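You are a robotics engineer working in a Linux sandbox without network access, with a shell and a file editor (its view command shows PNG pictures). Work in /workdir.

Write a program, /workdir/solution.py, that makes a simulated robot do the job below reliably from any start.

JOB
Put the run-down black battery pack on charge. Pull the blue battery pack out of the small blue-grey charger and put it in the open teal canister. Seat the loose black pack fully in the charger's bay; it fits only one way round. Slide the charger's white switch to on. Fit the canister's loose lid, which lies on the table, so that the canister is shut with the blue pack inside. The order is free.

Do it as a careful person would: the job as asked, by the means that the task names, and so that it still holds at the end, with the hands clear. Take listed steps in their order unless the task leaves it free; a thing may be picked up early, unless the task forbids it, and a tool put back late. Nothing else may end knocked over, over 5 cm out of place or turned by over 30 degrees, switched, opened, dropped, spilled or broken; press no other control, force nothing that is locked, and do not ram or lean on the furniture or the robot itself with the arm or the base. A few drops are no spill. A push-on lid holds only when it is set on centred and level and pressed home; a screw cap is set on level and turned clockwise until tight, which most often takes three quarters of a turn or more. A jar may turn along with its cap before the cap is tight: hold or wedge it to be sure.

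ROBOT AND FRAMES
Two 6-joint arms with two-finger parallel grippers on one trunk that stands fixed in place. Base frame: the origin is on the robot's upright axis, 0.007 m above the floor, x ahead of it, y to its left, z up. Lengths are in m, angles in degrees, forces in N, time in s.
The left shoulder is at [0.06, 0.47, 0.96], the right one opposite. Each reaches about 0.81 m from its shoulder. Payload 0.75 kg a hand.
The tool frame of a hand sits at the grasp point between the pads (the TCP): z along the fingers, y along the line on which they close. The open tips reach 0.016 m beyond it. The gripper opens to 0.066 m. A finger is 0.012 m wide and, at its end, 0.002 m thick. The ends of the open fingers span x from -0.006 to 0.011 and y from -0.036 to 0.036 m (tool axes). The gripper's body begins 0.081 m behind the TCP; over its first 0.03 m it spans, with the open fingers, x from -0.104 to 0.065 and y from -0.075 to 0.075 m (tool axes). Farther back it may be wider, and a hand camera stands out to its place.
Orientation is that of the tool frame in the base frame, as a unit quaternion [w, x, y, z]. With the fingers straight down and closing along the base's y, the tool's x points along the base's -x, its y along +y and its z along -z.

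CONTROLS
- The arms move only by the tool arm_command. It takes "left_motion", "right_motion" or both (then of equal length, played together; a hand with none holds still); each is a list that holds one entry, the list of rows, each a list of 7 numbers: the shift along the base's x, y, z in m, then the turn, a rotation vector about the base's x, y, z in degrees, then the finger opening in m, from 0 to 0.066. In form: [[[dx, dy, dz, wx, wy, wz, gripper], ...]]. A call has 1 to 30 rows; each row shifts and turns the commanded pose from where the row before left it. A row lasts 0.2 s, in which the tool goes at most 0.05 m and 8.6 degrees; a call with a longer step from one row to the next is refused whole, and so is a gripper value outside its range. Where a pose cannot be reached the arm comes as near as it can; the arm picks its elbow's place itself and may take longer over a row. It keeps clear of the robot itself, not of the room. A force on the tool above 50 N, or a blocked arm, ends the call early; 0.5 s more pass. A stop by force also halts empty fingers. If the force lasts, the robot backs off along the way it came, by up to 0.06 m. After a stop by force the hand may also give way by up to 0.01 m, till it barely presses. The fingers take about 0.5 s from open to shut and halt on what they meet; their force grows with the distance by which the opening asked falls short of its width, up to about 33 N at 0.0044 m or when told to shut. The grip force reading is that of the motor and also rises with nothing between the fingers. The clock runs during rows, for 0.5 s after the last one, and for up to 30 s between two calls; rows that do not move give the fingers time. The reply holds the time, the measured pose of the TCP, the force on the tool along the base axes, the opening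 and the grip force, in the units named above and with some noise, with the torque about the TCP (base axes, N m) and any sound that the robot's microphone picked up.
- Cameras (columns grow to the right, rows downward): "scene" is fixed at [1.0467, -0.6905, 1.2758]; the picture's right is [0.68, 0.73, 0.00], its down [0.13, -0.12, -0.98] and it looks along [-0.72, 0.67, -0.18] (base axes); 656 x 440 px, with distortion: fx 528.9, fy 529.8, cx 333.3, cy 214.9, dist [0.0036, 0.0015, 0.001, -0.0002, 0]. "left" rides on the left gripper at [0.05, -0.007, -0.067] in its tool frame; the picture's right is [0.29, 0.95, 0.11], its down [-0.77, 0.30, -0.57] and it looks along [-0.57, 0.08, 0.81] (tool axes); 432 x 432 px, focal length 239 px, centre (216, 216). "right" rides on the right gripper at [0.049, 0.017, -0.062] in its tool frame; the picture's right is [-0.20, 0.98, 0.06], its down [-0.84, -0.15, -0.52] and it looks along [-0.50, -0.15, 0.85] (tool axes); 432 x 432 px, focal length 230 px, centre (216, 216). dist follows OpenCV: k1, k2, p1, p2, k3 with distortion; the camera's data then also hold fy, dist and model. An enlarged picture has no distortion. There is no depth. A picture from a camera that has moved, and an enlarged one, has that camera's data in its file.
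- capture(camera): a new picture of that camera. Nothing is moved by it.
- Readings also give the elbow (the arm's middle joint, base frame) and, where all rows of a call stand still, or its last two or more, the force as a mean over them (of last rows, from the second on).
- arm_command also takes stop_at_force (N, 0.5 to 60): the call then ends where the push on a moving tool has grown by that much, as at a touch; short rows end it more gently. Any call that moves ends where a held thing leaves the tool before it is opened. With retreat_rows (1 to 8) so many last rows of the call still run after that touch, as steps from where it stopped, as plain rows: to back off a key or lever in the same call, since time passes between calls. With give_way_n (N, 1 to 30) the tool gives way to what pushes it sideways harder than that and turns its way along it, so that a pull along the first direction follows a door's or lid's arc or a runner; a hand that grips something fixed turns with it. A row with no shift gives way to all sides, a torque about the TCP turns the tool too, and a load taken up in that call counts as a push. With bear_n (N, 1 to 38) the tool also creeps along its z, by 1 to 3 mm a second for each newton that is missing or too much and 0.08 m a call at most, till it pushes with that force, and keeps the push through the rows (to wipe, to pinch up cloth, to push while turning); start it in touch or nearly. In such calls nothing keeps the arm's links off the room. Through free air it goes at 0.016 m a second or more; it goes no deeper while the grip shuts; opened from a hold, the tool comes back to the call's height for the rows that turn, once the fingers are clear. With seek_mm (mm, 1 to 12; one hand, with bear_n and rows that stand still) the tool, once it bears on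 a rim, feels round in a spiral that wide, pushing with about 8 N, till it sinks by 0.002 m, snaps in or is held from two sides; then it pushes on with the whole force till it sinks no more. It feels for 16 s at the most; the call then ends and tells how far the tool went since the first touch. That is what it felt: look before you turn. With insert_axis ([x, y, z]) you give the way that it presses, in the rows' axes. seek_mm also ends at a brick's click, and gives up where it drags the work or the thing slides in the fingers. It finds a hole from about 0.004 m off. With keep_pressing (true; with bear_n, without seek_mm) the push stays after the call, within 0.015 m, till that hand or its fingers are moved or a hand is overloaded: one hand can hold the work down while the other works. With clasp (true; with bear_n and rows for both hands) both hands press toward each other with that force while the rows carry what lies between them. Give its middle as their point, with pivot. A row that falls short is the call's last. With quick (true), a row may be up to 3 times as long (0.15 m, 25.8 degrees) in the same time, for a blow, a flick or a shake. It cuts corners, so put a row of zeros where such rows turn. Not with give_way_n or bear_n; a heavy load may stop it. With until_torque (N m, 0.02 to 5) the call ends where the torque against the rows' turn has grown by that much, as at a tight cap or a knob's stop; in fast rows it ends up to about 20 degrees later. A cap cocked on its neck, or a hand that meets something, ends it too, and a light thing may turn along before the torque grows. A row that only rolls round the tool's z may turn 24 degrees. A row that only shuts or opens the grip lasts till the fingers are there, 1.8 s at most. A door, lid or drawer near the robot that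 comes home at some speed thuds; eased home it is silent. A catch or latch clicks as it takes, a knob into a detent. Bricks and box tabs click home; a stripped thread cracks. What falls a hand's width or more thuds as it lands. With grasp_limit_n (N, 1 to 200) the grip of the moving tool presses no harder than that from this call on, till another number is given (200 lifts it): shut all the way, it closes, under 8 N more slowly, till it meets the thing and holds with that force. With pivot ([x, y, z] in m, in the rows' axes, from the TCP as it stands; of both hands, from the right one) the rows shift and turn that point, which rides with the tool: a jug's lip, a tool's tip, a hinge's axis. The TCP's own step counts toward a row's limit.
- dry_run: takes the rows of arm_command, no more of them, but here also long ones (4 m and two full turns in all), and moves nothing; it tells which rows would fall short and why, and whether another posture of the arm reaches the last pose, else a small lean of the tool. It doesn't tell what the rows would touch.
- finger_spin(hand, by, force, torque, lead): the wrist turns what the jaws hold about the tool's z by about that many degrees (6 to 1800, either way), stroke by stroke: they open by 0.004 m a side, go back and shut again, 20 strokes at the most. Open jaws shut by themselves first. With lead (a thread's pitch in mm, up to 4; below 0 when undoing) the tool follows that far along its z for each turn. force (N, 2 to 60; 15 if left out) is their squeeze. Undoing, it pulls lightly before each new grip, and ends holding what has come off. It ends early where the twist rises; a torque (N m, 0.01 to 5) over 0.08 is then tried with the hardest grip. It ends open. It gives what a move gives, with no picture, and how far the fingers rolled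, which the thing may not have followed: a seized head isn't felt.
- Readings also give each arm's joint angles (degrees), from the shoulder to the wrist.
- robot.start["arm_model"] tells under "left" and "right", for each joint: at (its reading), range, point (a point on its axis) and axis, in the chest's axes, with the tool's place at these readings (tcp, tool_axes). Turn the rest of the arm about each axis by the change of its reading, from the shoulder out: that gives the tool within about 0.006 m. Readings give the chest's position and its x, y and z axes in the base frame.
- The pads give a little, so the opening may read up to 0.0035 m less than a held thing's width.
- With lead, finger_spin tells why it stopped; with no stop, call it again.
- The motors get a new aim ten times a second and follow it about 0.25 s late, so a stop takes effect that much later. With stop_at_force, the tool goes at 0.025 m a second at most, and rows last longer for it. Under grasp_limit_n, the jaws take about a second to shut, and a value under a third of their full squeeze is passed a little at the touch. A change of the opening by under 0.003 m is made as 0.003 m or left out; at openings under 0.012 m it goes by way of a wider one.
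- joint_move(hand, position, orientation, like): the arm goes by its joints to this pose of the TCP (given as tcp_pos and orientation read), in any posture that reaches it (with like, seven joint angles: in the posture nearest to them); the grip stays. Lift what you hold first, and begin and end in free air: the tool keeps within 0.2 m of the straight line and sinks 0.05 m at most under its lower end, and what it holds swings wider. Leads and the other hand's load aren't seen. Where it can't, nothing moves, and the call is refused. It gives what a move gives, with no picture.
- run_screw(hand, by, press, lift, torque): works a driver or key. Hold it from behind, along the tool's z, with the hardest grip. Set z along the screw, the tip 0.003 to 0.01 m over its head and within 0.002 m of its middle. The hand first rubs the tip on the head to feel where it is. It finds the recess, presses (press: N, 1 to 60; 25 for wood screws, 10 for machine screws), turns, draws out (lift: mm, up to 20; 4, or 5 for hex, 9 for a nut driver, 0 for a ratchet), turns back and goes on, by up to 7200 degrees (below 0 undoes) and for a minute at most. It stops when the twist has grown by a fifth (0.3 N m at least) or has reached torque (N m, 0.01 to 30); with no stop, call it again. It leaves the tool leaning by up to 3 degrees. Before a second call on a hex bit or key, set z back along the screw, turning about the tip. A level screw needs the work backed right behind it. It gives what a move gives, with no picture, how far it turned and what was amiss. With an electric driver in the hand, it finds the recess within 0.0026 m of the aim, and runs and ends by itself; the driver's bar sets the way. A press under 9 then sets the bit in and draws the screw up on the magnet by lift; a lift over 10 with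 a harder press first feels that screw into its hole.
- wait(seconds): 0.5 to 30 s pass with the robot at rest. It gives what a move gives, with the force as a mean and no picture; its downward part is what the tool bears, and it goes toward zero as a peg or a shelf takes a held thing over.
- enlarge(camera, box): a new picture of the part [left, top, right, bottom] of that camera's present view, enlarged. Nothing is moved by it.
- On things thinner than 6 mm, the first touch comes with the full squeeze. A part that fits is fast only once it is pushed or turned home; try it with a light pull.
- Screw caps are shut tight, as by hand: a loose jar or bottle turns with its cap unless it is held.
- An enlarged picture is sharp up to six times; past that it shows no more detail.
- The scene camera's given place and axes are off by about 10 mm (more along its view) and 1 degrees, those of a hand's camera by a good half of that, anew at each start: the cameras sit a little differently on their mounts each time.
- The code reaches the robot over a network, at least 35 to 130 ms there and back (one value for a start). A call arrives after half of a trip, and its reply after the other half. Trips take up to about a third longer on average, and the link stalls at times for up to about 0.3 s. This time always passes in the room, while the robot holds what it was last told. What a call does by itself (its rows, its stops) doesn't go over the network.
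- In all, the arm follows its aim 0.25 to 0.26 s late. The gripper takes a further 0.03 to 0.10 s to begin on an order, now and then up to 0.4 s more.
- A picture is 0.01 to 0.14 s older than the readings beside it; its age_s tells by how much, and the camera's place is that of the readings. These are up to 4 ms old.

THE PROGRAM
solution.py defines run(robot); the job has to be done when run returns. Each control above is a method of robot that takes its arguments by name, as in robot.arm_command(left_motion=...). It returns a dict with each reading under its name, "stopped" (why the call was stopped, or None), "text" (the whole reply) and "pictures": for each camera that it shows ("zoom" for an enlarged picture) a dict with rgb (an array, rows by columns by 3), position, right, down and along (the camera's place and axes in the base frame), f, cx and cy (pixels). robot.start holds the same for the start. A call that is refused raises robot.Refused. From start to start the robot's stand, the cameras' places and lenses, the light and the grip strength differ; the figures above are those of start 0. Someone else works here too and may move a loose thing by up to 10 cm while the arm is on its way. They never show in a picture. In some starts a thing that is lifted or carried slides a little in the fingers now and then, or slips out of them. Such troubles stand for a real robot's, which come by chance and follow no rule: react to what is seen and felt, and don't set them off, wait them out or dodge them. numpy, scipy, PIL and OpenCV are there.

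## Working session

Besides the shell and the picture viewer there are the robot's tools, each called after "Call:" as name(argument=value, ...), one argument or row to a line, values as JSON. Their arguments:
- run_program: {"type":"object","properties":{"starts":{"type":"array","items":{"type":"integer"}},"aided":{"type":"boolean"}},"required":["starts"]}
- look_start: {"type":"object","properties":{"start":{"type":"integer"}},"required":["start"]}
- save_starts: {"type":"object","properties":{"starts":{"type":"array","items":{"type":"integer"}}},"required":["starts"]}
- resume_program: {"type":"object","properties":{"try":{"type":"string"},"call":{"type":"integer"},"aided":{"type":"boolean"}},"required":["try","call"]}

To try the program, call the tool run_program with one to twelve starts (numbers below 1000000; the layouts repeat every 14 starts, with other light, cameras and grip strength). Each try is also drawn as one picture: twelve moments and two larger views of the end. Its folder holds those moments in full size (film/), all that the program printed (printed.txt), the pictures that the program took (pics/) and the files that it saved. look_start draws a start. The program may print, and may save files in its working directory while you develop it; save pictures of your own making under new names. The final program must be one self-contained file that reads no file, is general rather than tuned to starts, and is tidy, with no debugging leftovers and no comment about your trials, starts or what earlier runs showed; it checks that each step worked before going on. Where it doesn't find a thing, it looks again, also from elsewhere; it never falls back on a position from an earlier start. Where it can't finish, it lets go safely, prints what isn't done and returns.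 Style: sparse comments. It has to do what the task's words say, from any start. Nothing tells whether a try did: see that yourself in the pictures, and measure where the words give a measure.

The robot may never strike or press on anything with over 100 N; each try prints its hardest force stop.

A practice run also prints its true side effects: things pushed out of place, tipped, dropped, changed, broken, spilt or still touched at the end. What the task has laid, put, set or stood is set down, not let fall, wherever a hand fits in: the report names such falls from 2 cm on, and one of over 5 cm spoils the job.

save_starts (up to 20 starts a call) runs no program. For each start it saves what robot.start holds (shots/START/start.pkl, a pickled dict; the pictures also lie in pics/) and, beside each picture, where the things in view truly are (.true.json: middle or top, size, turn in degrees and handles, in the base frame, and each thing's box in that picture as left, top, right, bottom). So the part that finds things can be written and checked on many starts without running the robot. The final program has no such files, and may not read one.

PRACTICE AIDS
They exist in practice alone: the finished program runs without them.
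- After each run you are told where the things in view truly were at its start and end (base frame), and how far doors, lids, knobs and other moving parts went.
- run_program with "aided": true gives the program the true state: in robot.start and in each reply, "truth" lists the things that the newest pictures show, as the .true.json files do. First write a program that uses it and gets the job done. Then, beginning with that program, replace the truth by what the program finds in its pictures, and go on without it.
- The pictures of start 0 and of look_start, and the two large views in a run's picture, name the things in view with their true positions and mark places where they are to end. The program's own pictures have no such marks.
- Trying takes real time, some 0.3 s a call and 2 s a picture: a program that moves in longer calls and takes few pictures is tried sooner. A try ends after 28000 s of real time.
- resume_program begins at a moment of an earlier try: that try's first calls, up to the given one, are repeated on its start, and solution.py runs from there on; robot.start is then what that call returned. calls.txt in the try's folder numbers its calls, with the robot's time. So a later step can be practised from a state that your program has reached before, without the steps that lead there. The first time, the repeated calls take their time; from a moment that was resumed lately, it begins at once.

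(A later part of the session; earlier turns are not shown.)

```bash
cd /workdir && cat src/30_hand.py
```

```text
# ---------------------------------------------------------------- the arms

HAND_BODY = np.vstack([Box(low, high, 0).skin() for low, high in [
    ((-0.02, -0.075, -0.105), (0.02, 0.075, -0.081)), ((-0.035, -0.035, -0.23), (0.03, 0.035, -0.081)),
    ((-0.104, -0.025, -0.135), (-0.04, 0.025, -0.09)), ((0.04, -0.025, -0.085), (0.066, 0.025, -0.056))]])


class Fingers:
    """The fingers' edges and volume in the tool frame."""

    # start (x, y from the pad, distance from the tip), direction, length
    LINES = [((0.0065, 0, 0), (0.208, 0.08, 1), 0.04), ((-0.0036, 0, 0), (-0.321, 0.08, 1), 0.05),
             ((0.0065, 0.0017, 0), (0.208, 0.415, 1), 0.033), ((-0.0036, 0, 0), (1, 0, 0), 0.01),
             ((0.0007, 0.0015, 0.0184), (0.214, 0.08, 1), 0.025), ((0.0007, 0.0015, 0.0184), (-0.33, 0.08, 1), 0.03)]
    # distance from the tip, x from and to, y from and to
    SECTIONS = [(0, -0.0036, 0.0065, 0, 0.002), (0.045, -0.018, 0.016, 0.0036, 0.02), (0.065, -0.025, 0.029, 0.005, 0.026)]

    def __init__(self, opening):
        self.tip = np.array([0, opening / 2, -TIP])

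    def edges(self, eye):
        rows = []
        for side, (start, way, length) in itertools.product((-1, 1), self.LINES):
            a, d = (self.tip + start) * [1, side, -1], np.multiply(way, [1, side, -1])
            rows.append(edge_rows(line(a + 0.001 * d, a + (length - 0.001) * d, 20 if length > 0.02 else 8), unit(d), 1.0))
        return np.vstack(rows)

    def pieces(self):
        for side, pair in itertools.product((-1, 1), zip(self.SECTIONS, self.SECTIONS[1:])):
            yield (self.tip + [(x, y, s[0]) for s in pair for x in s[1:3] for y in s[3:]]) * [1, side, -1]


def locate_fingers(views, opening):
    """Where the fingers truly are in the tool frame as it is read; the views are given in that frame."""
    fingers = Fingers(opening)
    e = fingers.edges(None)[::3]
    field = cv2.GaussianBlur(sum(edge_field(view.tone) for view in views), (0, 0), 2)
    axis = np.arange(-0.012, 0.0121, 0.001)
    shifts = np.array(list(itertools.product(axis, axis, 1.5 * axis))) @ views[0].pose.R.T
    d = views[0].project(e[:, :3] + 1e-4 * e[:, 3:6]) - views[0].project(e[:, :3])
    phase = 2 * np.arctan2(-d[:, 0], d[:, 1])
    seen = sample(field, views[0].project(shifts[:, None] + e[:, :3]))
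    score = seen[..., 0] @ np.cos(phase) + seen[..., 1] @ np.sin(phase)
    fits = []
    for _ in range(4):
        shift = shifts[score.argmax()]
        fits.append(fit(views, fingers, Pose(shift), [0.005] * 3 + [0.5] * 3))
        score[np.linalg.norm(shifts - shift, axis=1) < 0.003] = -1
    return max(fits, key=lambda f: f.score)


def hand_points(opening):
    """Points all over the hand, in the tool frame."""
    fingers = [piece[:4] + s * (piece[4:] - piece[:4]) for piece in Fingers(opening).pieces() for s in np.linspace(0, 1, 7)]
    return np.vstack([HAND_BODY, *fingers])


def by_tips(point, R):
    """The tool pose that puts the middle between the fingertips at a point."""
    return Pose(point - R @ [0.0014, 0, TIP], R)


def attitude(azimuth, lean, bank=0):
    """Fingers pointing down and out toward `azimuth`, the camera on their upper side."""
    return about(Z, azimuth) @ about(X, bank) @ about(Y, -lean) @ np.diag([1.0, -1, -1])


class Arm:
    """An arm whose joints sag, stick and read a little off; it learns all three as it works."""

    # how far the command has to lead a joint that turns backward, and one that turns forward
    LEAD = np.radians([[-0.15, -2.8, -0.8, -0.14, -0.45, -0.12], [0.15, -0.3, 0.1, 0.14, 0.1, 0.12]])
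    JITTER = np.radians([0.08, 0.17, 0.33, 0.18, 0.28, 0.2])
    STIFFNESS = np.array([100, 265, 227, 32, 45, 10])  # N m / rad
    LEAST_BEND = np.radians(22)

    def __init__(self, robot, side):
        self.robot, self.side = robot, side
        model = robot.start["arm_model"][side]
        chest = Pose(robot.start["chest position"], np.transpose(robot.start["chest axes"]))
        self.joints = [i for i, (low, high) in enumerate(model["range"]) if high > low]
        self.zero = np.radians(model["at"])[self.joints]
        self.limits = np.radians(model["range"])[self.joints] + np.radians([4, -4])
        self.limits[2, 0] = self.LEAST_BEND
        self.points = chest(model["point"])[self.joints]
        self.axes = unit(np.array(model["axis"])[self.joints]) @ chest.R.T
        self.skews = np.array([np.cross(np.eye(3), axis) for axis in self.axes])
        self.tool = chest @ Pose(model["tcp"], Rotation.from_matrix(np.transpose(model["tool_axes"])).as_matrix())
        self.shoulder, self.outward = self.points[1], np.sign(self.points[1, 1])
        self.offsets = np.zeros(9)  # of the six joint readings, then of the camera's turn on its mount
        self.span = np.linalg.norm(self.wrist(self.chain(self.limits[:, 0])[0]))
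        self.lead, self.doubt = self.LEAD.copy(), np.array([self.JITTER, self.JITTER]) ** 2
        self.way = np.zeros(6, int)
        self.asked, self.pressing, self.adrift = OPEN, 0, True
        self.mount, self.mount_score = Pose(), 0
        self.heard = []
        self.take(robot.start)
        self.home = self.aim = self.q
        self.finger_views = [self.in_tool_frame(robot.start["pictures"][side])]
        self.on_tool = self.finger_views[0].pose

    def take(self, reply):
        w, x, y, z = reply[f"{self.side}_orientation"]
        self.read = Pose(reply[f"{self.side}_tcp_pos"], Rotation.from_quat([x, y, z, w]).as_matrix())
        self.q = self.solve(self.read, np.radians(reply[f"{self.side}_joint angles"])[self.joints], true=False)
        self.force = np.array(reply[f"{self.side}_contact_force"])
        self.opening = reply[f"{self.side}_opening"]
        self.listen(reply)

    def listen(self, reply):
        self.heard += [text for text in reply["text"].split("\n") if text.startswith("heard")]

    def has_heard(self, sound):
        return any(sound in text for text in self.heard)

    def chain(self, q, true=True):
        """The tool's pose, true or as read, its Jacobian and the joints' places."""
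        R, t, axes, points = np.eye(3), np.zeros(3), [], []
        for axis, point, K, a in zip(self.axes, self.points, self.skews, q - self.zero + true * self.offsets[:6]):
            axes.append(R @ axis)
            points.append(R @ point + t)
            R = R @ (np.eye(3) + np.sin(a) * K + (1 - np.cos(a)) * K @ K)
            t = points[-1] - R @ point
        tool, axes, points = Pose(t, R) @ self.tool, np.array(axes), np.array(points)
        return tool, np.hstack([np.cross(axes, tool.p - points), axes]).T, points

    @property
    def pose(self):
        return self.chain(self.q)[0]

    def solve(self, target, q, true=True):
        q = q.copy()
        for _ in range(30):
            tool, J, _ = self.chain(q, true)
            error = np.r_[target.p - tool.p, rotvec(target.R @ tool.R.T)]
            if np.abs(error).max() < 1e-5:
                break
            step = np.linalg.solve(J.T @ J + 1e-5 * np.eye(6), J.T @ error)
            q += step * min(1, 0.4 / np.abs(step).max())
            q[2] = max(q[2], 0.1)
        return q

    def wrist(self, pose):
        return pose.p - pose.R[:, 2] * np.linalg.norm(self.tool.p - self.points[4]) - self.shoulder

    def spare(self, pose):
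        return self.span - np.linalg.norm(self.wrist(pose))

    def posture(self, target):
        """Joint angles for a pose, with the elbow up and the wrist bent down, or None."""
        if self.spare(target) < 0:
            return None
        bearing = heading(self.wrist(target)) - heading(self.points[4] - self.shoulder)
        seed = np.r_[self.zero[0] + np.radians(bearing) * self.axes[0, 2], np.radians([20, 70, 0, 70, 0])]
        tool, J, _ = self.chain(seed)
        rest = target.R @ (swing(tool.R[:, 2], target.R[:, 2]) @ tool.R).T
        seed[5] = rotvec(rest) @ target.R[:, 2] * np.sign(J[3:, 5] @ tool.R[:, 2])
        q = self.solve(target, seed)
        q[5] = np.radians(wrap(np.degrees(q[5])))
        allowed = np.all((q > self.limits[:, 0]) & (q < self.limits[:, 1]))
        return q if allowed and np.linalg.norm(self.chain(q)[0].p - target.p) < 0.001 else None

    def reaches(self, target):
        return self.posture(target) is not None

    def raised(self, pose, height):
        """The pose that much higher, drawn back as far as the arm's length demands."""
        x, y, z = self.wrist(pose)
        excess = np.hypot(x, y) - np.sqrt(max((self.span - 0.001) ** 2 - (z + height) ** 2, 0.01))
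        return pose.shifted(height * Z - max(excess, 0) * unit(np.array([x, y, 0])))

    def straight(self, target, step, q=None):
        q = self.q if q is None else q
        start = self.chain(q)[0]
        shift, spin = target.p - start.p, rotvec(target.R @ start.R.T)
        n = int(max(np.linalg.norm(shift) / step, np.linalg.norm(spin) / min(0.1, step * 12))) + 1
        path = []
        for s in np.arange(1, n + 1) / n:
            q = self.solve(Pose(start.p + s * shift, turn(s * spin) @ start.R), q)
            path.append(q)
        return path

    def sweep(self, a, b):
        """A path on which all joints turn together, easing in and out."""
        n = int(np.max(np.abs(b - a) / np.radians([2.2, 2.2, 4, 6, 6, 6]))) + 2
        return [a + (b - a) * s * s * (3 - 2 * s) for s in np.arange(1, n + 1) / n]

    def command(self, aims, openings, rest=1):
        """Takes the commanded pose through joint aims; False if the arm stopped short."""
        aims = np.array([self.aim, *aims])
        aims[1:, 2] = np.maximum(aims[1:, 2], np.radians(16))
        poses, rows = [self.chain(q, true=False)[0] for q in aims], []
        for a, b, opening in zip(poses, poses[1:], openings):
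            shift, spin = b.p - a.p, np.degrees(rotvec(b.R @ a.R.T))
            n = int(max(np.linalg.norm(shift) / 0.048, np.linalg.norm(spin) / 8.3)) + 1
            rows += [np.r_[shift / n, spin / n, opening].tolist()] * n
        self.asked = float(openings[-1])
        rows += [[0.0] * 6 + [self.asked]] * rest
        for i in range(0, len(rows), 30):
            reply = self.robot.arm_command(**{f"{self.side}_motion": [rows[i:i + 30]]})
            self.take(reply)
            if reply["stopped"] or "out of reach" in reply["text"]:
                self.aim, self.pressing, self.adrift = self.q, 0, True
                return False
        self.aim = aims[-1]
        return True

    def anchor(self):
        """Rows are relative and a stop loses track of the commanded pose; a joint move in free air sets it anew."""
        aim, like = self.q + self.LEAD.mean(0), np.zeros(7)
        like[self.joints] = np.degrees(aim)
        pose = self.chain(aim, true=False)[0]
        try:
            reply = self.robot.joint_move(hand=self.side, position=pose.p.tolist(), like=like.tolist(),
                                          orientation=np.roll(Rotation.from_matrix(pose.R).as_quat(), 1).tolist())
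        except self.robot.Refused:
            return
        self.take(reply)
        self.aim, self.adrift = aim, bool(reply["stopped"])

    def follow(self, path, opening=None, press=None):
        """Runs a joint path, leading each joint by its sag and friction.

        With `press` the hand is taken to be in touch, and bears down with that many newtons by the path's end.
        """
        start, turned, aims = self.q, self.q, []
        for q, force in zip(path, np.linspace(self.pressing, press or 0, len(path) + 1)[1:]):
            moving = np.abs(q - turned) > 0.4 * self.JITTER
            self.way, turned = np.where(moving, q > turned, self.way), np.where(moving, q, turned)
            give = -force * self.chain(q)[1][2] / self.STIFFNESS
            aims.append(q + self.way.choose(self.lead) + give)
        self.pressing = press or 0
        if not self.command(aims, np.linspace(self.asked, self.asked if opening is None else opening, len(path) + 1)[1:]):
            raise Trouble("the arm was stopped")
        self.doubt += (self.JITTER * (0.15 + 1.5 * np.linalg.norm((self.q - start)[1:5]))) ** 2
        if press is None and not self.adrift:
            for j in np.flatnonzero(turned != start):
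                self.learn((self.way[j], j), self.aim[j] - self.q[j], self.JITTER[j])

    def learn(self, slot, lead, jitter):
        spread = self.doubt[slot] + jitter ** 2
        gain, most = self.doubt[slot] / spread, 3 * np.sqrt(spread)
        self.lead[slot] += gain * np.clip(lead - self.lead[slot], -most, most)
        self.doubt[slot] *= 1 - gain

    def move(self, target, step=0.008, **how):
        self.follow(self.straight(target, step), **how)

    def settle(self, target, within=0.0015, tries=4):
        for attempt in range(tries):
            self.move(target)
            miss = np.linalg.norm((self.pose.p - target.p) * [1, 1, 0.6])
            if miss < within and np.linalg.norm(rotvec(target.R @ self.pose.R.T)) < 15 * within:
                break
            if attempt and miss > 0.008:
                raise Trouble("something is in the hand's way")

    def touch_down(self, height):
        """Lowers the hand till it rests on something, which it should with the tool at about that height."""
        start = self.pose
        for beyond in (0.001, 0.004, 0.007, 0.01):
            before = self.pose.p[2]
            self.move(start.shifted(min(height - beyond - start.p[2], -0.003) * Z), 0.003, press=0)
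            if self.pose.p[2] > height - beyond + 0.004 or (beyond > 0.001 and self.pose.p[2] > before - 0.0012):
                break

    def bear(self, force):
        self.follow([self.q] * (int(abs(force - self.pressing) / 5) + 1), press=force)

    def lift(self, height):
        if self.pressing:
            self.bear(0)
        target = self.raised(self.pose, height)
        for _ in range(2):
            if self.pose.p[2] < target.p[2] - 0.007:
                self.move(target, 0.004)

    def grip(self, opening):
        self.command([self.aim], [opening])

    def in_tool_frame(self, picture):
        view = View(picture)
        view.pose = self.read.inv() @ view.pose
        return view

    def look(self):
        reply = self.robot.capture(camera=self.side)
        self.listen(reply)
        view = self.in_tool_frame(reply["pictures"][self.side])
        if self.opening > OPEN - 0.001 and (len(self.finger_views) < 4 or self.mount_score < 0.6):
            self.finger_views.append(copy.copy(view))
            fingers = locate_fingers(self.finger_views[-4:], self.opening)
            self.mount, self.mount_score = fingers.inv(), fingers.score
        self.on_tool = view.pose = self.mount @ view.pose
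        view.hidden = np.max([view.outline(piece, 4) for piece in Fingers(self.opening).pieces()], 0)
        view.pose = self.camera
        return view

    @property
    def camera(self):
        return self.pose @ Pose(R=turn(self.offsets[6:])) @ self.on_tool

    def sensitivity(self, point):
        """How the seen pose of a thing at `point` changes with the offsets."""
        tool, J, points = self.chain(self.q)
        axes, points = np.vstack([J[3:].T, tool.R.T]), np.vstack([points, [tool.p] * 3])
        return np.hstack([np.cross(axes, point - points), axes]).T
```

```bash
cd /workdir && cat src/40_things.py src/50_bench.py
```

```text
# ---------------------------------------------------------------- the things

PACK_SIZE = np.array([0.024, 0.046, 0.03])
BAY = np.array([0.02, 0, 0.0337])  # foot of a seated pack in the charger's frame, whose x points to its rear
DECK, COLLAR = 0.0297, 0.0377
SWITCH_OFF, SWITCH_TRAVEL = np.array([-0.028, -0.012, 0.037]), 0.014
CAN_RADIUS, CAN_HEIGHT, CAN_FLOOR = 0.053, 0.135, 0.004
LID_RADIUS, SKIRT, KNOB, LID_HEIGHT = 0.0555, 0.015, 0.039, 0.044


def blue_share(pixels):
    """The share of blue among the pixels that glare has not washed out."""
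    red, green, blue = pixels.reshape(-1, 3).T + 8.0
    tinted = (green > 1.2 * red) & (blue > 1.35 * red) & (blue > np.minimum(1.05 * green, 258))
    return (tinted.sum() + 3) / ((tinted | (blue < 258)).sum() + 10)


def gold_share(pixels):
    red, green, blue = pixels.reshape(-1, 3).T + 8.0
    return np.mean((red > 1.5 * blue) & (green > 1.25 * blue))


def pack_box(foot=(0, 0, 0), size=PACK_SIZE, **weights):
    return Box(foot - size * [0.5, 0.5, 0], foot + size * [0.5, 0.5, 1], 0.002, **weights)


def switch_box(slid=0.0, **weights):
    middle, half = SWITCH_OFF - slid * Y, np.array([0.008, 0.007, 0.007])
    return Box(middle - half, middle + half, 0.002, **weights)


def charger_model(*more):
    return Model(Box([-0.05, -0.05, 0], [0.05, 0.05, DECK], 0.0035),
                 Box([0.0045, -0.0267, DECK - 0.001], [0.0355, 0.0267, COLLAR], 0.001, weight=0.5), *more)


class Pack(Model):
    """A battery pack as it lies: its size and the direction of its top in a level frame."""

    def __init__(self, size=PACK_SIZE, top=Z):
        super().__init__(pack_box(size=size))
        self.size, self.top, self.middle = size, top, size * Z / 2

    def face(self, normal):
        a, b = np.eye(3)[np.abs(normal) < 0.5]
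        u, v = np.meshgrid(*[np.linspace(-0.65, 0.65, 9)] * 2)
        return self.middle + (normal + u[..., None] * a + v[..., None] * b) * self.size / 2

    def as_seen(self, view, pose):
        """The same pack with its top where the picture says: opposite the gold contacts."""
        facing = unit(pose.inv()(view.pose.p) - self.middle) @ self.top
        normal = self.top * np.sign(facing)
        uv = view.project(pose(self.face(normal)))
        if abs(facing) < 0.35 or not view.shows(uv).all():
            return self
        return Pack(self.size, -normal if gold_share(sample(view.rgb, uv)) > 0.04 else normal)

    def tipped(self, side):
        """The pack turned so that this side comes up, and its new frame in the old one."""
        R = swing(Z, side).round()
        pack = Pack(np.abs(self.size @ R), self.top @ R)
        return pack, Pose(self.middle - R @ pack.middle, R)


LIES = [Pack(), Pack().tipped(X)[0], Pack().tipped(Y)[0]]
CANISTER = Model(Tube([(CAN_RADIUS - 0.0005, 0), (CAN_RADIUS - 0.0005, CAN_HEIGHT)]))
LID = Model(Round([(LID_RADIUS, 0.0005), (LID_RADIUS, SKIRT - 0.002), (0.053, 0.0165), (0.03, 0.024)]),
            Round([(0.008, 0.034), (0.0107, 0.037), (0.0107, 0.041), (0.008, LID_HEIGHT)], count=24))


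class Table:
    """Where things stand, estimated in one Kalman filter with the table's height and the arms' offsets."""

    def __init__(self, arms, names):
        self.slots = {arm: np.arange(9) + 9 * i + 1 for i, arm in enumerate(arms)}
        self.slots.update({name: np.arange(4) + 4 * i + 19 for i, name in enumerate(names)})  # x, y, yaw, size error
        offsets = np.radians([0.5, 1, 1, 2.2, 2, 2, 0.4, 0.4, 0.4])
        self.doubt = np.diag(np.r_[1, offsets, offsets, np.tile([0, 0, 0, 0.012], len(names))] ** 2)
        self.state = np.zeros(len(self.doubt))
        for i, arm in enumerate(arms):
            arm.offsets = self.state[9 * i + 1:9 * i + 10]
        self.known, self.perched = set(), {}

    @property
    def height(self):
        return self.state[0]

    def __getitem__(self, name):
        x, y, yaw, _ = self.state[self.slots[name]]
        return self.perched.get(name) or Pose([x, y, self.height], turn(yaw * Z))

    def put(self, name, pose, perched=False):
        """Notes a thing's rough place; a perched one lies on another thing or leans against it."""
        slots = self.slots[name][:3]
        self.state[slots] = *pose.p[:2], np.radians(pose.yaw)
        self.doubt[slots, slots] += np.array([0.1, 0.1, 1]) ** 2
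        self.perched[name] = pose if perched else None
        self.known.add(name)

    def see(self, arm, name, pose):
        """Takes in a sighting; False if it cannot be right."""
        own, mine, eye = self.slots[name], self.slots[arm], arm.camera.p
        H = np.zeros((6, len(self.state)))
        H[:, mine] = arm.sensitivity(pose.p)
        H[[0, 1, 5, 2], [*own[:3], 0]] = -1
        H[:3, own[3]] = eye - pose.p
        tilt, spin = 0.3 if name == "charger" else 2.5, 1e4 if name in ("canister", "lid") else 0.3
        noise = 0.5 * pose.spread + np.diag(np.r_[[0.0004] * 3, np.radians([tilt, tilt, spin])] ** 2)
        state, doubt = self.state.copy(), self.doubt.copy()
        for moved in ((False, True) if name in self.known else (True,)):
            if moved:
                state[own[:3]] = *pose.p[:2], np.radians(pose.yaw)
                doubt[own[:3], own[:3]] += np.array([0.1, 0.1, 1]) ** 2
            x, y, yaw, size = state[own]
            error = np.r_[eye + (np.array([x, y, state[0]]) - eye) * (1 + size) - pose.p,
                          rotvec(swing(pose.R[:, 2], Z))[:2], np.radians(wrap(np.degrees(yaw) - pose.yaw))]
            weight = np.linalg.inv(H @ doubt @ H.T + noise)
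            self.surprise = error @ weight @ error
            if self.surprise < (40 if moved else 20):
                gain = doubt @ H.T @ weight
                self.state[:], self.doubt = state + gain @ error, doubt - gain @ H @ doubt
                self.perched[name] = None
                self.known.add(name)
                return True
        return False

    def drift(self, arm):
        mine = self.slots[arm]
        self.doubt[mine, mine] += np.radians([0.03, 0.04, 0.06, 0.1, 0.1, 0.1, 0.02, 0.02, 0.02]) ** 2


# ---------------------------------------------------------------- seeing things and getting about

class Bench:
    """Keeps track of the things and moves the working arm among them."""

    SLACK = [0.01, 0.01, 0.01, 2.5, 2.5, 5]

    def __init__(self, robot):
        self.arms = [Arm(robot, side) for side in ("right", "left")]
        self.arm = min(self.arms, key=lambda arm: round(abs(arm.pose.p[1]), 2))
        self.models = {"canister": CANISTER, "charger": charger_model(pack_box(BAY), switch_box()),
                       "lid": LID, "blue pack": Pack(), "black pack": Pack()}
        self.table = Table(self.arms, self.models)
        self.held = self.grasp = self.view = None
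        self.fallen = set()
        self.way_round = {}  # a pack looks alike from both sides, so its yaw is taken to be the one nearer to this

    def best_fit(self, view, name, guesses, slack, share=0.55):
        """The fit from these (model, pose) guesses that the picture bears out best, showing that share of its edges."""
        def merit(pose):
            model = pose.model
            if pose.count < share * model.edges(pose.inv()(view.pose.p))[:, 6].sum():
                return 0
            if not isinstance(model, Pack):
                return pose.score
            blue = blue_share(view.rgb[view.outline(pose(model.corners())) > view.hidden])
            if blue < 0.25 if name == "blue pack" else blue > 0.35:
                return 0
            grain = np.median(np.abs(np.diff(sample(view.tone, view.project(pose(model.face(Z)))).mean(2), 2, 0)))
            return pose.score - 0.03 * max(grain - 4, 0) - 0.04 * (model is not self.models[name])

        fits = sorted((fit(view, model, pose, slack) for model, pose in guesses), key=merit, reverse=True)
        fits = [polish(view, f.model, Pose(f.p, f.R if f.tilt > 8 else about(Z, f.yaw)), slack, f)
                for f in fits[:4] if merit(f) > 0.3]
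        return max((f for f in fits if merit(f) > 0.7), key=merit, default=None)

    def guesses(self, view, name, heights, near=None):
        """Likely models and poses of a thing standing at one of these heights, near a place or all over the picture."""
        model, found = self.models[name], []
        models, level, yaws, turns, keep = [model], {"canister": CAN_HEIGHT, "lid": SKIRT / 2}.get(name), [0], [0], 2
        if name == "charger":
            level, yaws, turns = DECK, np.arange(-45, 45, 6), [0, 90, 180, 270]
        elif isinstance(model, Pack):
            yaws, keep = np.arange(-90, 90, 10), 6
            if near is not None or name in self.fallen:
                models += [lie for lie in LIES if lie.size[2] != model.size[2]]
        for model, height in itertools.product(models, heights):
            centre = view.at_height(view.c * [1, 0.8] if near is None else view.project(near), height)
            radius = 0.85 * np.linalg.norm(centre - view.pose.p) if near is None else 0.035
            poses = search(view, model, centre, level or model.size[2], radius, yaws, keep)
            found += [(model, pose @ Pose(R=about(Z, yaw))) for pose in poses for yaw in turns]
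        return found

    def track(self, view, name, wanted):
        """Fits a thing where it is known to be."""
        place, share = self.table[name], 0.3 if wanted else 0.55
        slack = self.SLACK[:3] + [15] * 3 if name in self.fallen else self.SLACK
        guesses = [(self.models[name], place)]
        pose = self.best_fit(view, name, guesses, slack, share)
        if wanted and pose and isinstance(pose.model, Pack) and pose.score < 0.92:
            pose = self.best_fit(view, name, guesses + self.guesses(view, name, [place.p[2]], place.p), slack, share)
        return pose

    def hunt(self, view, name):
        """Searches the whole picture for a thing."""
        heights, slack = [self.table.height], self.SLACK
        if not self.table.known:
            heights, slack = view.pose.p[2] - np.geomspace(0.24, 0.48, 9), [0.02, 0.02, 0.02, 4, 4, 6]
        elif name in self.fallen:
            heights = self.table.height + np.array([0, DECK / 2, DECK, CAN_HEIGHT - SKIRT][:3 + (name == "lid")])
            slack = self.SLACK[:3] + [15] * 3
        return self.best_fit(view, name, self.guesses(view, name, heights), slack)

    def note(self, name, pose):
        """Takes in a sighting; False if it cannot be right."""
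        table, model = self.table, pose.model
        if isinstance(model, Pack):
            if abs(wrap(pose.yaw - self.way_round.get(name, table["charger"].yaw))) > 90:
                pose.R = pose.R @ about(Z, 180)
            model = model.as_seen(self.view, pose)
        if name in self.fallen and (pose.tilt > 10 or pose.p[2] > table.height + 0.012):
            table.put(name, pose, perched=True)
        elif not table.see(self.arm, name, pose):
            return False
        self.models[name] = model
        return True

    def regard_load(self):
        """Measures how the held thing sits in the fingers."""
        view, model, grasp = copy.copy(self.view), self.models[self.held], self.grasp
        view.pose = self.arm.pose.inv() @ view.pose
        slack, pivot = np.array([0.002, 0.0005, 0.002, 8, 8, 8]), KNOB * Z
        if model is not LID:
            slack, pivot, view.hidden = np.array([0.003, 0.001, 0.003, 2, 8, 2]), model.middle, 0 * view.hidden
        best, rng = fit(view, model, grasp, slack, pivot=pivot), np.random.default_rng(0)
        for scale, capture in itertools.product([0.4] * 5 + [1.3] * 40 + [0.4] * 10, (30, 6)):
            if best.score > 0.85:
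                break
            base, off = best if scale < 1 else grasp, rng.normal(size=6) * slack * scale
            first = base.turned(turn(np.radians(off[3:])), base(pivot)).shifted(off[:3])
            best = max(best, fit(view, model, grasp, slack, first, pivot, capture), key=lambda f: f.score)
        if best.score > 0.55:
            self.grasp = best

    def look(self, *wanted):
        """Takes a picture, refreshes all known things in it and searches it for the wanted ones. Gives those seen."""
        arm, table, seen = self.arm, self.table, set()
        view = self.view = arm.look()
        table.drift(arm)
        if self.held:
            self.regard_load()
            view.hidden |= view.outline((arm.pose @ self.grasp)(self.models[self.held].corners()), 6)
        rest = copy.copy(view)
        for name, known in [(n, True) for n in self.models if n in table.known] + [(n, False) for n in wanted]:
            if name not in seen and name != self.held:
                part = view if name in self.fallen else rest
                pose = self.track(part, name, name in wanted) if known else self.hunt(part, name)
                if pose and self.note(name, pose):
                    seen.add(name)
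                    rest.hidden = rest.hidden | view.outline(pose(pose.model.corners()), 1)
                    view.pose = rest.pose = arm.camera
        return seen

    def shown(self, name, hand):
        """The share of a thing's edges that would show past the fingers and their load from a hand pose."""
        view, place = copy.copy(self.view), self.table[name]
        view.pose = hand @ self.arm.on_tool
        return view.shows(view.project(place(self.models[name].edges(place.inv()(view.pose.p))[:, :3]))).mean()

    def look_at(self, point, distance, *wanted, aside=12):
        """Looks down at a point from about that far away, or from as near to there as the arm gets."""
        arm, options = self.arm, []
        bearing = heading(point - arm.shoulder)
        for back, lean, more in itertools.product(np.arange(0, 0.3, 0.03), range(30, 61, 6), (0, 12)):
            R = attitude(bearing + (aside + more) * arm.outward, lean)
            eye = point - R @ [-0.25, 0, 0.97] * distance - back * about(Z, bearing) @ X
            options.append(Pose(eye - R @ arm.on_tool.p, R))
        spot = next((pose for pose in options if self.room(pose) > 0.03 and arm.reaches(pose)), None)
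        if spot is None:
            return set()
        self.travel(spot)
        return self.look(*wanted)

    def find(self, name, near=None):
        """Looks for a thing from here, then from above its last place, then all round that."""
        centre = (self.table[name].p if near is None else near) * [1, 1, 0] + self.table.height * Z
        if name in self.look(name):
            return
        for dx, dy, aside in ((0, 0, 12), (0, -0.12, 12), (0, 0.12, 12), (-0.1, 0, 40), (0.12, 0, 40), (0, -0.25, 25), (0, 0.25, 25)):
            if name in self.look_at(centre + [dx, dy, 0], 0.34, name, aside=aside):
                return
            if dy > 0 and name not in ("canister", "charger"):
                self.fallen.add(name)
        raise Trouble(f"cannot find the {name}")

    def survey(self):
        """Finds the charger from the height at which the hands start, then the other things round it."""
        others = "canister", "lid", "black pack"
        for (x, y), arm in itertools.product(((0.42, 0.2), (0.45, 0.45), (0.38, 0.03)), sorted(self.arms, key=lambda a: a is not self.arm)):
            point = np.array([x, y * arm.outward, arm.chain(arm.home)[0].p[2]])
            azimuth = heading(point - arm.shoulder) + 25 * arm.outward
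            spot = next(filter(arm.reaches, (Pose(point, attitude(azimuth, lean)) for lean in range(38, 70, 6))), None)
            if spot:
                self.use(arm)
                self.travel(spot)
                if self.look("charger"):
                    break
        else:
            raise Trouble("cannot find the charger")
        self.look(*others)
        for name in others:
            if name not in self.table.known:
                self.find(name, near=self.table["charger"].p - 0.1 * X + 0.12 * self.arm.outward * Y)

    def use(self, arm):
        if arm is not self.arm:
            self.park()
            self.arm = arm

    def park(self):
        arm = self.arm
        place = [arm.shoulder[0] + 0.26, arm.shoulder[1], arm.chain(arm.home)[0].p[2] + 0.03]
        self.travel(Pose(place, attitude(25 * arm.outward, 25)))

    def room(self, pose, opening=None, skip=(), load=None):
        """The least distance from the hand and its load to the table and the things on it."""
        points = hand_points(self.arm.opening if opening is None else opening)
        if load is None and self.held and self.held not in skip:
            load = self.grasp(self.models[self.held].skin())
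        points = pose(points if load is None else np.vstack([points, load]))
        gaps = [self.models[name].gap(self.table[name].inv()(points)) for name in self.table.known if name not in skip]
        return min([2 * (points[:, 2].min() - self.table.height), *gaps])

    def choose(self, options, skip=()):
        """Of poses listed best first, the first with ample room and reach, or else the one with most; None if none."""
        most, choice = 0.0, None
        for pose in options:
            room = min(self.room(pose, OPEN, skip), 0.003 + self.arm.spare(pose.shifted(0.012 * Z)))
            if room > most + 0.002 and self.arm.reaches(pose):
                most, choice = room, pose
                choice.room = room
                if room > 0.014:
                    break
        return choice

    def approach(self, name, plan, height=0.045):
        """Hovers over the pose that `plan` gives, and plans anew till a look at the named thing changes nothing."""
        hover = None
        for _ in range(6):
            target = plan()
            if target is None:
                raise Trouble("there is no room for the hand")
            before, hover = hover, self.arm.raised(target, height)
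            if not hover.near(self.arm.pose, 0.012, 8):
                self.travel(hover)
            if before and hover.near(before, 0.012, 8):
                return target
            if name:
                self.find(name)
            else:
                self.look()
        raise Trouble("things keep moving")

    def travel(self, target):
        """Goes to a pose by the lowest way that keeps clear of everything."""
        arm = self.arm
        goal = arm.posture(target)
        if goal is None:
            raise Trouble("a place is out of reach")
        if arm.adrift:
            arm.anchor()
        ends, best = [(pose.p, self.room(pose)) for pose in (arm.pose, target)], (-np.inf, None)
        for first, last in sorted(itertools.product((0, 0.04, 0.09, 0.15, 0.22), repeat=2), key=sum):
            vias = [arm.solve(arm.raised(arm.chain(q)[0], rise), q) for q, rise in ((arm.q, first), (goal, last)) if rise]
            path = [q for a, b in zip([arm.q, *vias], [*vias, goal]) for q in arm.sweep(a, b)]
            poses = [arm.chain(q)[0] for q in path]
            spare = min(self.room(pose) - min([0.03] + [room - 0.003 + 0.2 * np.linalg.norm(pose.p - p) for p, room in ends])
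                        for pose in poses)
            best = max(best, (spare, path), key=lambda option: option[0])
            if spare > 0:
                break
        if best[0] < -0.02:
            raise Trouble("the way is not clear")
        arm.follow(best[1])
```

```bash
cd /workdir && cat src/60_job.py
```

```text
# ---------------------------------------------------------------- picking up and putting down

class Handler(Bench):
    def nearest_arm(self, name):
        return min(self.arms, key=lambda arm: np.linalg.norm(arm.shoulder - self.table[name].p))

    def bearing(self, name):
        return heading(self.table[name].p - self.arm.shoulder)

    def side(self):
        """To which side of the arm's plane the hand points; to change that, the wrist has to roll right round."""
        pose = self.arm.pose
        return np.sign(wrap(heading(pose.R[:, 0]) - heading(pose.p - self.arm.shoulder)))

    def hold(self, name, pose):
        """Notes a thing as held; the pads have centred it, and squared it if it is a pack."""
        model, grasp = self.models[name], self.arm.pose.inv() @ pose
        grip = grasp(model.parts[-1].corners().mean(0))
        if isinstance(model, Pack):
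            grasp = grasp.turned(swing(grasp.R @ grasp.R[1].round(), Y), grip)
        self.held, self.grasp = name, grasp.shifted(-grip * Y)
        self.table.known.discard(name)
        self.fallen.discard(name)

    def pick(self, name, *kinds):
        """Picks a thing up. Each kind gives grasps in the thing's frame; a later kind serves where none before does."""
        arm, table = self.arm, self.table

        def plan():
            choices = (self.choose((table[name] @ grasp for grasp in kind()), skip=[name]) for kind in kinds)
            return next(filter(None, choices), None)

        target = self.approach(name, plan)
        width = np.ptp(table[name](self.models[name].parts[-1].corners()) @ target.R[:, 1])
        arm.move(target.shifted(0.012 * Z), opening=min(width + 0.021, OPEN))
        arm.settle(target)
        arm.grip(0)
        if not -0.006 < arm.opening - width < 0.003:
            self.fallen.add(name)
            raise Trouble(f"the fingers missed the {name}")
        self.hold(name, table[name])
        arm.lift(0.015)
        self.look()

    def leave(self, lost=False):
        """Notes that the load is no longer held."""
        name, pose, self.held = self.held, self.arm.pose @ self.grasp, None
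        self.table.put(name, pose)
        self.way_round[name] = pose.yaw
        if lost:
            self.table.known.remove(name)
            self.fallen.add(name)

    def let_go(self, opening=OPEN):
        self.arm.grip(opening)
        self.arm.lift(0.04)
        if opening < OPEN:
            self.arm.grip(OPEN)

    def spot(self, grasps):
        """A hand pose that stands the load before the charger, such that one of the grasps can take it again."""
        arm, charger, most, choice = self.arm, self.table["charger"], 0, None
        hand = self.grasp.inv()
        hand = hand.shifted(-min(hand(hand_points(OPEN))[:, 2].min(), 0) * Z)
        ahead = self.bearing("charger") - heading(hand.R[:, 2])
        for aside, x, y in itertools.product((20, 35, 50, -20, 70, -50, 90, -90, 120, -120, 150, -150, 180),
                                             (-0.11, -0.14, -0.17, -0.2), (-0.02, 0.01, -0.05, 0.04, -0.09)):
            place = Pose(charger([x, y, 0]), about(Z, ahead + aside * arm.outward))
            here = self.choose([(place @ hand).shifted(0.01 * Z)])
            if here and here.room > most + 0.002:
                again = self.choose([place @ grasp for grasp in grasps], skip=[self.held]) if grasps else here
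                room = min(here.room, again.room) if again else 0
                if room > most + 0.002:
                    most, choice = room, place @ hand
                if room > 0.014:
                    break
        return choice

    def set_down(self, grasps=()):
        arm = self.arm
        target = self.approach(None, lambda: self.spot(grasps), 0.04)
        arm.move(target.shifted(0.01 * Z))
        arm.touch_down(target.p[2])
        self.leave()
        self.let_go()

    def any_grasps(self, name):
        tips = max(self.models[name].size[2] - 0.016, 0.008) * Z
        azimuths = sorted(range(0, 360, 90), key=lambda a: abs(wrap(self.table[name].yaw + a - self.bearing(name))))
        return [by_tips(tips, attitude(azimuth, lean)) for lean in (25, 35, 12, 45, 0, -15, -30, 55) for azimuth in azimuths]

    def righting_grasps(self, name):
        """Grasps halfway between a pack's upper face and the side that has to come up."""
        pack = self.models[name]
        sides = (X, -X) if pack.top[2] or name == "blue pack" else (pack.top,)
        attitudes = [attitude(heading(-way * side), way * lean) for lean in (40, 35, 45) for side in sides for way in (1, -1)]
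        return [by_tips(pack.middle + 0.002 * R[:, 2], R) for R in attitudes]

    def fetch(self, name, grasps):
        """Gets a pack into the fingers by one of the grasps, setting it down and taking it anew as often as needed."""
        def toppled():
            top = self.models[name].top
            return top[0] != 0 if name == "blue pack" else top[2] < 1

        def wanted():
            return self.righting_grasps(name) if toppled() else grasps()

        for _ in range(8):
            if self.held:
                hand = self.grasp.inv()
                if any(hand.near(grasp, 0.009, 14) for grasp in wanted()):
                    if not toppled():
                        return
                    self.models[name], frame = self.models[name].tipped(-unit(hand.R[:, 2] * [1, 1, 0]).round())
                    self.grasp = self.grasp @ frame
                self.set_down(wanted())
            if name not in self.table.known:
                self.find(name)
            self.pick(name, wanted, lambda: self.any_grasps(name))
        raise Trouble(f"cannot get a good hold of the {name}")

    def press_home(self, forces):
        """Bears down harder and harder till the held thing snaps in."""
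        arm = self.arm
        with contextlib.suppress(Trouble):
            for force in forces:
                if not arm.has_heard("snap"):
                    arm.bear(force)
        arm.bear(0)
        return arm.has_heard("snap")

    def recover(self):
        """After a mishap: finds out whether the load is still there, and backs off upward."""
        arm = self.arm
        if self.held:
            arm.grip(0)
            if arm.opening < 0.012:
                self.leave(lost=True)
        else:
            arm.grip(min(arm.opening + 0.006, OPEN))
        for _ in range(4):
            arm.lift(0.03)
            if self.room(arm.pose, OPEN) > 0.003:
                break
        if not self.held:
            arm.grip(OPEN)


# ---------------------------------------------------------------- the job

class Job(Handler):
    misfits = 0

    def over_collar(self, lean):
        """Fingers astride the pack in the bay, their tips on the charger behind it."""
        charger = self.table["charger"]
        toe = [0.047, 0, max(DECK, COLLAR - 0.0115 / np.tan(np.radians(lean + 17.8)))]
        R = charger.R @ attitude(0, lean)
        return Pose(charger(toe) - R @ [-0.0036, 0, TIP], R)

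    def pull_blue(self, attempt):
        """The fingertips hold the light charger down while the fingers lever the pack out."""
        if self.held or "blue pack" in self.fallen:
            return
        self.use(self.nearest_arm("charger"))
        arm, force = self.arm, min(16 + 3 * attempt, 22)

        def plan():
            return self.over_collar(next((a + 8 for a in range(23, 47) if arm.reaches(self.over_collar(a))), 54))

        target = self.approach("charger", plan)
        arm.move(target.shifted(0.014 * Z), opening=0.06)
        arm.settle(target.shifted(0.007 * Z), 0.002)
        arm.grip(0)
        width = arm.opening
        if not -0.009 < width - PACK_SIZE[1] < -0.002:
            raise Trouble("the fingers missed the blue pack")
        if not arm.has_heard("pop"):
            arm.grip(width + 0.0035)
            arm.touch_down(target.p[2])
            arm.bear(force)
            arm.grip(0)
            if arm.opening > width + 0.002:
                raise Trouble("a finger is caught on the charger")
        in_hand = arm.pose.inv() @ self.table["charger"] @ Pose(BAY)
        for _ in range(4):
            if not arm.has_heard("pop"):
                pose = arm.pose
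                arm.move(pose.turned(about(pose.R[:, 1], -2), pose([0, 0, TIP])), press=force)
        arm.bear(0)
        if not arm.has_heard("pop"):
            raise Trouble("the blue pack does not come out")
        self.hold("blue pack", arm.pose @ in_hand)
        self.models["charger"] = charger_model(switch_box())
        arm.lift(0.03)
        self.look()

    def across(self):
        """Grasps across the pack near one end, which leave the hand narrow enough for the canister."""
        _, length, height = self.models["blue pack"].size
        least = angle(self.way_in(1)[-1].R[:, 2], -Z) - 6
        return [by_tips(np.array([0, (length / 2 - 0.01) * way, height - 0.009]), attitude(90 * way, lean))
                for lean in (least, least + 8, least + 16) for way in (1, -1)]

    def way_in(self, side):
        """Poses that lead the fingers down the middle of the canister, as upright and as deep as the hand goes."""
        canister, azimuth, way = self.table["canister"], self.bearing("canister") + 14 * side, []

        def pose(height, lean):
            inside = np.clip((CAN_HEIGHT - height) / np.cos(np.radians(lean)), 0, 0.065)
            tips = canister.p + about(Z, azimuth) @ [0.004 + inside * np.sin(np.radians(lean)), 0, height]
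            return by_tips(tips, attitude(azimuth, lean))

        for height in np.arange(CAN_HEIGHT + 0.06, 0.03, -0.005):
            best = next(filter(self.arm.reaches, (pose(height, lean) for lean in range(14, 56))), None)
            if best is None or CANISTER.gap(canister.inv()(best(HAND_BODY))) < 0.002:
                break
            way.append(best)
        if len(way) < 17:
            raise Trouble("the canister is out of reach")
        return way

    def blue_is_inside(self):
        """Looks into the canister for a patch that is bluer than its white floor."""
        self.approach("canister", lambda: self.way_in(self.side())[0], 0)
        if not self.view.pose.near(self.arm.camera, 0.02, 10):
            self.look()
        view, canister, wall = self.view, self.table["canister"], CANISTER.parts[0]
        floor, mouth = (view.outline(canister(wall.ring(CAN_RADIUS - 0.004, z))) for z in (CAN_FLOOR, CAN_HEIGHT))
        red, _, blue = view.rgb[(floor & mouth) > view.hidden].T + 8.0
        return len(red) > 50 and np.mean(blue / red > 1.2 * np.median(blue / red)) > 0.025

    def stow_blue(self, attempt):
        arm, table = self.arm, self.table
        over_mouth = np.linalg.norm((table["blue pack"].p - table["canister"].p)[:2]) < CAN_RADIUS + 0.04
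        if not self.held and "blue pack" not in table.known and over_mouth and self.blue_is_inside():
            return
        self.fetch("blue pack", self.across)
        side = self.side()
        self.approach("canister", lambda: self.way_in(side)[0], 0)
        way = self.way_in(side)
        postures = [arm.posture(pose) for pose in way]
        arm.follow(postures[1:-6:2])
        arm.settle(way[-6])
        arm.follow(postures[-5:], press=0)
        arm.grip(arm.opening + 0.005)
        self.leave(lost=True)
        arm.grip(0.02)
        arm.follow(postures[:-6:-1] + postures[-6::-2], press=0)
        arm.grip(OPEN)
        if not self.blue_is_inside():
            raise Trouble("the blue pack is not in the canister")

    def by_ends(self):
        """Grasps by the pack's ends, leaning so that the arm reaches the bay with them."""
        def grasp(lean):
            return by_tips(np.array([0.005, 0, 0.013]), attitude(0, lean))

        over_bay = self.table["charger"] @ Pose(BAY + 0.03 * Z)
        least = next((lean for lean in range(30, 50, 2) if self.arm.reaches(over_bay @ grasp(lean - 4))), 50)
        return [grasp(least + more) for more in (0, -4, 8)]

    def seat_black(self, attempt):
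        """One corner goes in first and is slid into the bay's corner, which guides the rest."""
        arm, table = self.arm, self.table
        self.fetch("black pack", self.by_ends)

        def seated():
            return table["charger"] @ Pose(BAY) @ self.grasp.inv()

        arm.move(self.approach("charger", seated, 0.035).shifted(0.014 * Z))
        self.look("charger")
        charger = table["charger"]
        toward = np.array([-1, np.sign(charger.inv()(arm.shoulder)[1]), 0])
        corner, slide = charger(BAY + toward * PACK_SIZE / 2), charger.R @ toward * 0.0025
        tilted = seated().turned(turn(charger.R @ np.radians([-5 * toward[1], -7, 0])), corner)
        arm.settle(tilted.shifted(0.008 * Z - slide))
        arm.heard.clear()
        arm.touch_down(tilted.p[2] + 0.002)
        rest = (arm.pose.p[2] - tilted.p[2]) * Z
        arm.bear(6)
        arm.move(tilted.shifted(0.4 * slide + rest), 0.0015, press=6)
        arm.move(seated().shifted(-0.4 * slide + rest), 0.0015, press=6)
        if not self.press_home((12, 18, 24, 30)):
            self.misfits += 1
            if self.misfits == 5:
                self.grasp = self.grasp @ Pose(R=about(Z, 180))  # so it was the wrong way round
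            raise Trouble("the black pack does not snap in")
        self.models["charger"] = charger_model(pack_box(BAY), switch_box())
        self.held = None

    def switch_slid(self):
        """How far the switch stands from its off end."""
        self.find("charger")
        charger, tight = self.table["charger"], [0.0007] * 3 + [0.5] * 3
        return max(np.arange(0, SWITCH_TRAVEL + 0.001, 0.002),
                   key=lambda slid: fit(self.view, Model(switch_box(slid)), charger, tight, capture=2).score)

    def switch_on(self, attempt):
        """One finger goes behind the switch and one against the charger's side, so that the charger stays put."""
        arm, table = self.arm, self.table

        def squeezes():
            for skew, lean in itertools.product((0, 6, 12, 18), range(30, 47, 4)):
                tips = np.array([SWITCH_OFF[0] + 0.001 - 0.0004 * skew * arm.outward, -0.0275, DECK])
                yield table["charger"] @ by_tips(tips, attitude(-skew * arm.outward, lean, 20))

        target = self.approach("charger", lambda: self.choose(squeezes(), skip=["charger"]))
        arm.move(target.shifted(0.02 * Z), opening=0.058)
        arm.settle(target)
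        arm.heard.clear()
        with contextlib.suppress(Trouble):
            arm.move(target.shifted(table["charger"].R @ [0, -SWITCH_TRAVEL / 2, 0]), 0.002, opening=0.037, press=0)
        for opening in (0.0335, 0.03):
            if not arm.has_heard("click"):
                arm.grip(opening)
        self.let_go(0.045)
        self.models["charger"] = charger_model(pack_box(BAY), switch_box(SWITCH_TRAVEL))
        if self.switch_slid() < SWITCH_TRAVEL - 0.003:
            raise Trouble("the switch is not on")

    def by_knob(self):
        for lean, aside, side in itertools.product(range(30, 61, 3), (12, 8, 18, 25, 33, 42), (1, -1)):
            R = attitude(self.bearing("lid") - self.table["lid"].yaw + aside * side * self.arm.outward, lean)
            yield by_tips(KNOB * Z + 0.008 * R[:, 2], R)

    def shut_canister(self, attempt):
        if not self.held:
            if "lid" not in self.table.known:
                self.find("lid")
            self.use(self.nearest_arm("lid"))
            self.pick("lid", self.by_knob)
        arm, table, side = self.arm, self.table, self.side()

        def shut():
            pose = Pose(table["canister"]((CAN_HEIGHT - 0.014) * Z)) @ self.grasp.inv()
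            spin = about(Z, self.bearing("canister") + 15 * side - heading(pose.R[:, 0]))
            return pose.turned(spin, table["canister"].p)

        def lookout():
            R = attitude(self.bearing("canister") + 15 * side, 42)
            spots = [by_tips(table["canister"].p + about(Z, self.bearing("canister") + a) @ [-d, 0, CAN_HEIGHT + 0.08], R)
                     for d in (0.08, 0.1, 0.12, 0.14) for a in (0, -25, 25, -50, 50, -75, 75)]
            return max(filter(arm.reaches, spots), key=lambda spot: min(self.shown("canister", spot), 0.5), default=None)

        self.approach("canister", lookout, 0)
        if not arm.reaches(shut().shifted(0.025 * Z)):
            self.set_down()
            raise Trouble("the lid has turned too far in the fingers")
        self.travel(arm.raised(shut(), 0.04))
        arm.heard.clear()
        nudge = np.zeros(3)
        for again in (True, True, True, False):
            self.look()
            arm.settle(arm.raised(shut(), 0.023).shifted(nudge), 0.0012)
            arm.touch_down(shut().p[2] + 0.003)
            self.look()
            lid = arm.pose @ self.grasp
            if arm.has_heard("snap") or lid.tilt < 5 or not again:
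                break
            nudge -= 0.002 * unit(lid.R[:, 2] * [1, 1, 0])  # its high side has caught on the rim
            arm.lift(0.025)
        if not self.press_home((6, 12, 18, 24, 30)[:4 + attempt]):
            raise Trouble("the lid does not snap on")
        self.models["canister"] = Model(Round([(LID_RADIUS, 0), (LID_RADIUS, CAN_HEIGHT + 0.03)]))
        self.held = None

    def persist(self, step):
        for attempt in range(8):
            try:
                if attempt:
                    self.recover()
                return step(attempt)
            except Trouble:
                if attempt == 7:
                    raise

    def work(self):
        steps = [("pull the blue pack out", self.pull_blue), ("put it in the canister", self.stow_blue),
                 ("seat the black pack", self.seat_black), ("switch the charger on", self.switch_on),
                 ("shut the canister", self.shut_canister)]
        try:
            self.survey()
            while steps:
                self.persist(steps[0][1])
                steps.pop(0)
                if not self.held and self.arm.asked < OPEN:
                    self.persist(lambda attempt: self.let_go())
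        except Trouble as trouble:
            print(f"Stopped: {trouble}. Not done: {', '.join(words for words, _ in steps)}.")
            with contextlib.suppress(Trouble):
                self.recover()
                if self.held:
                    self.set_down()
        with contextlib.suppress(Trouble):
            self.persist(lambda attempt: self.park())


def run(robot):
    Job(robot).work()
```

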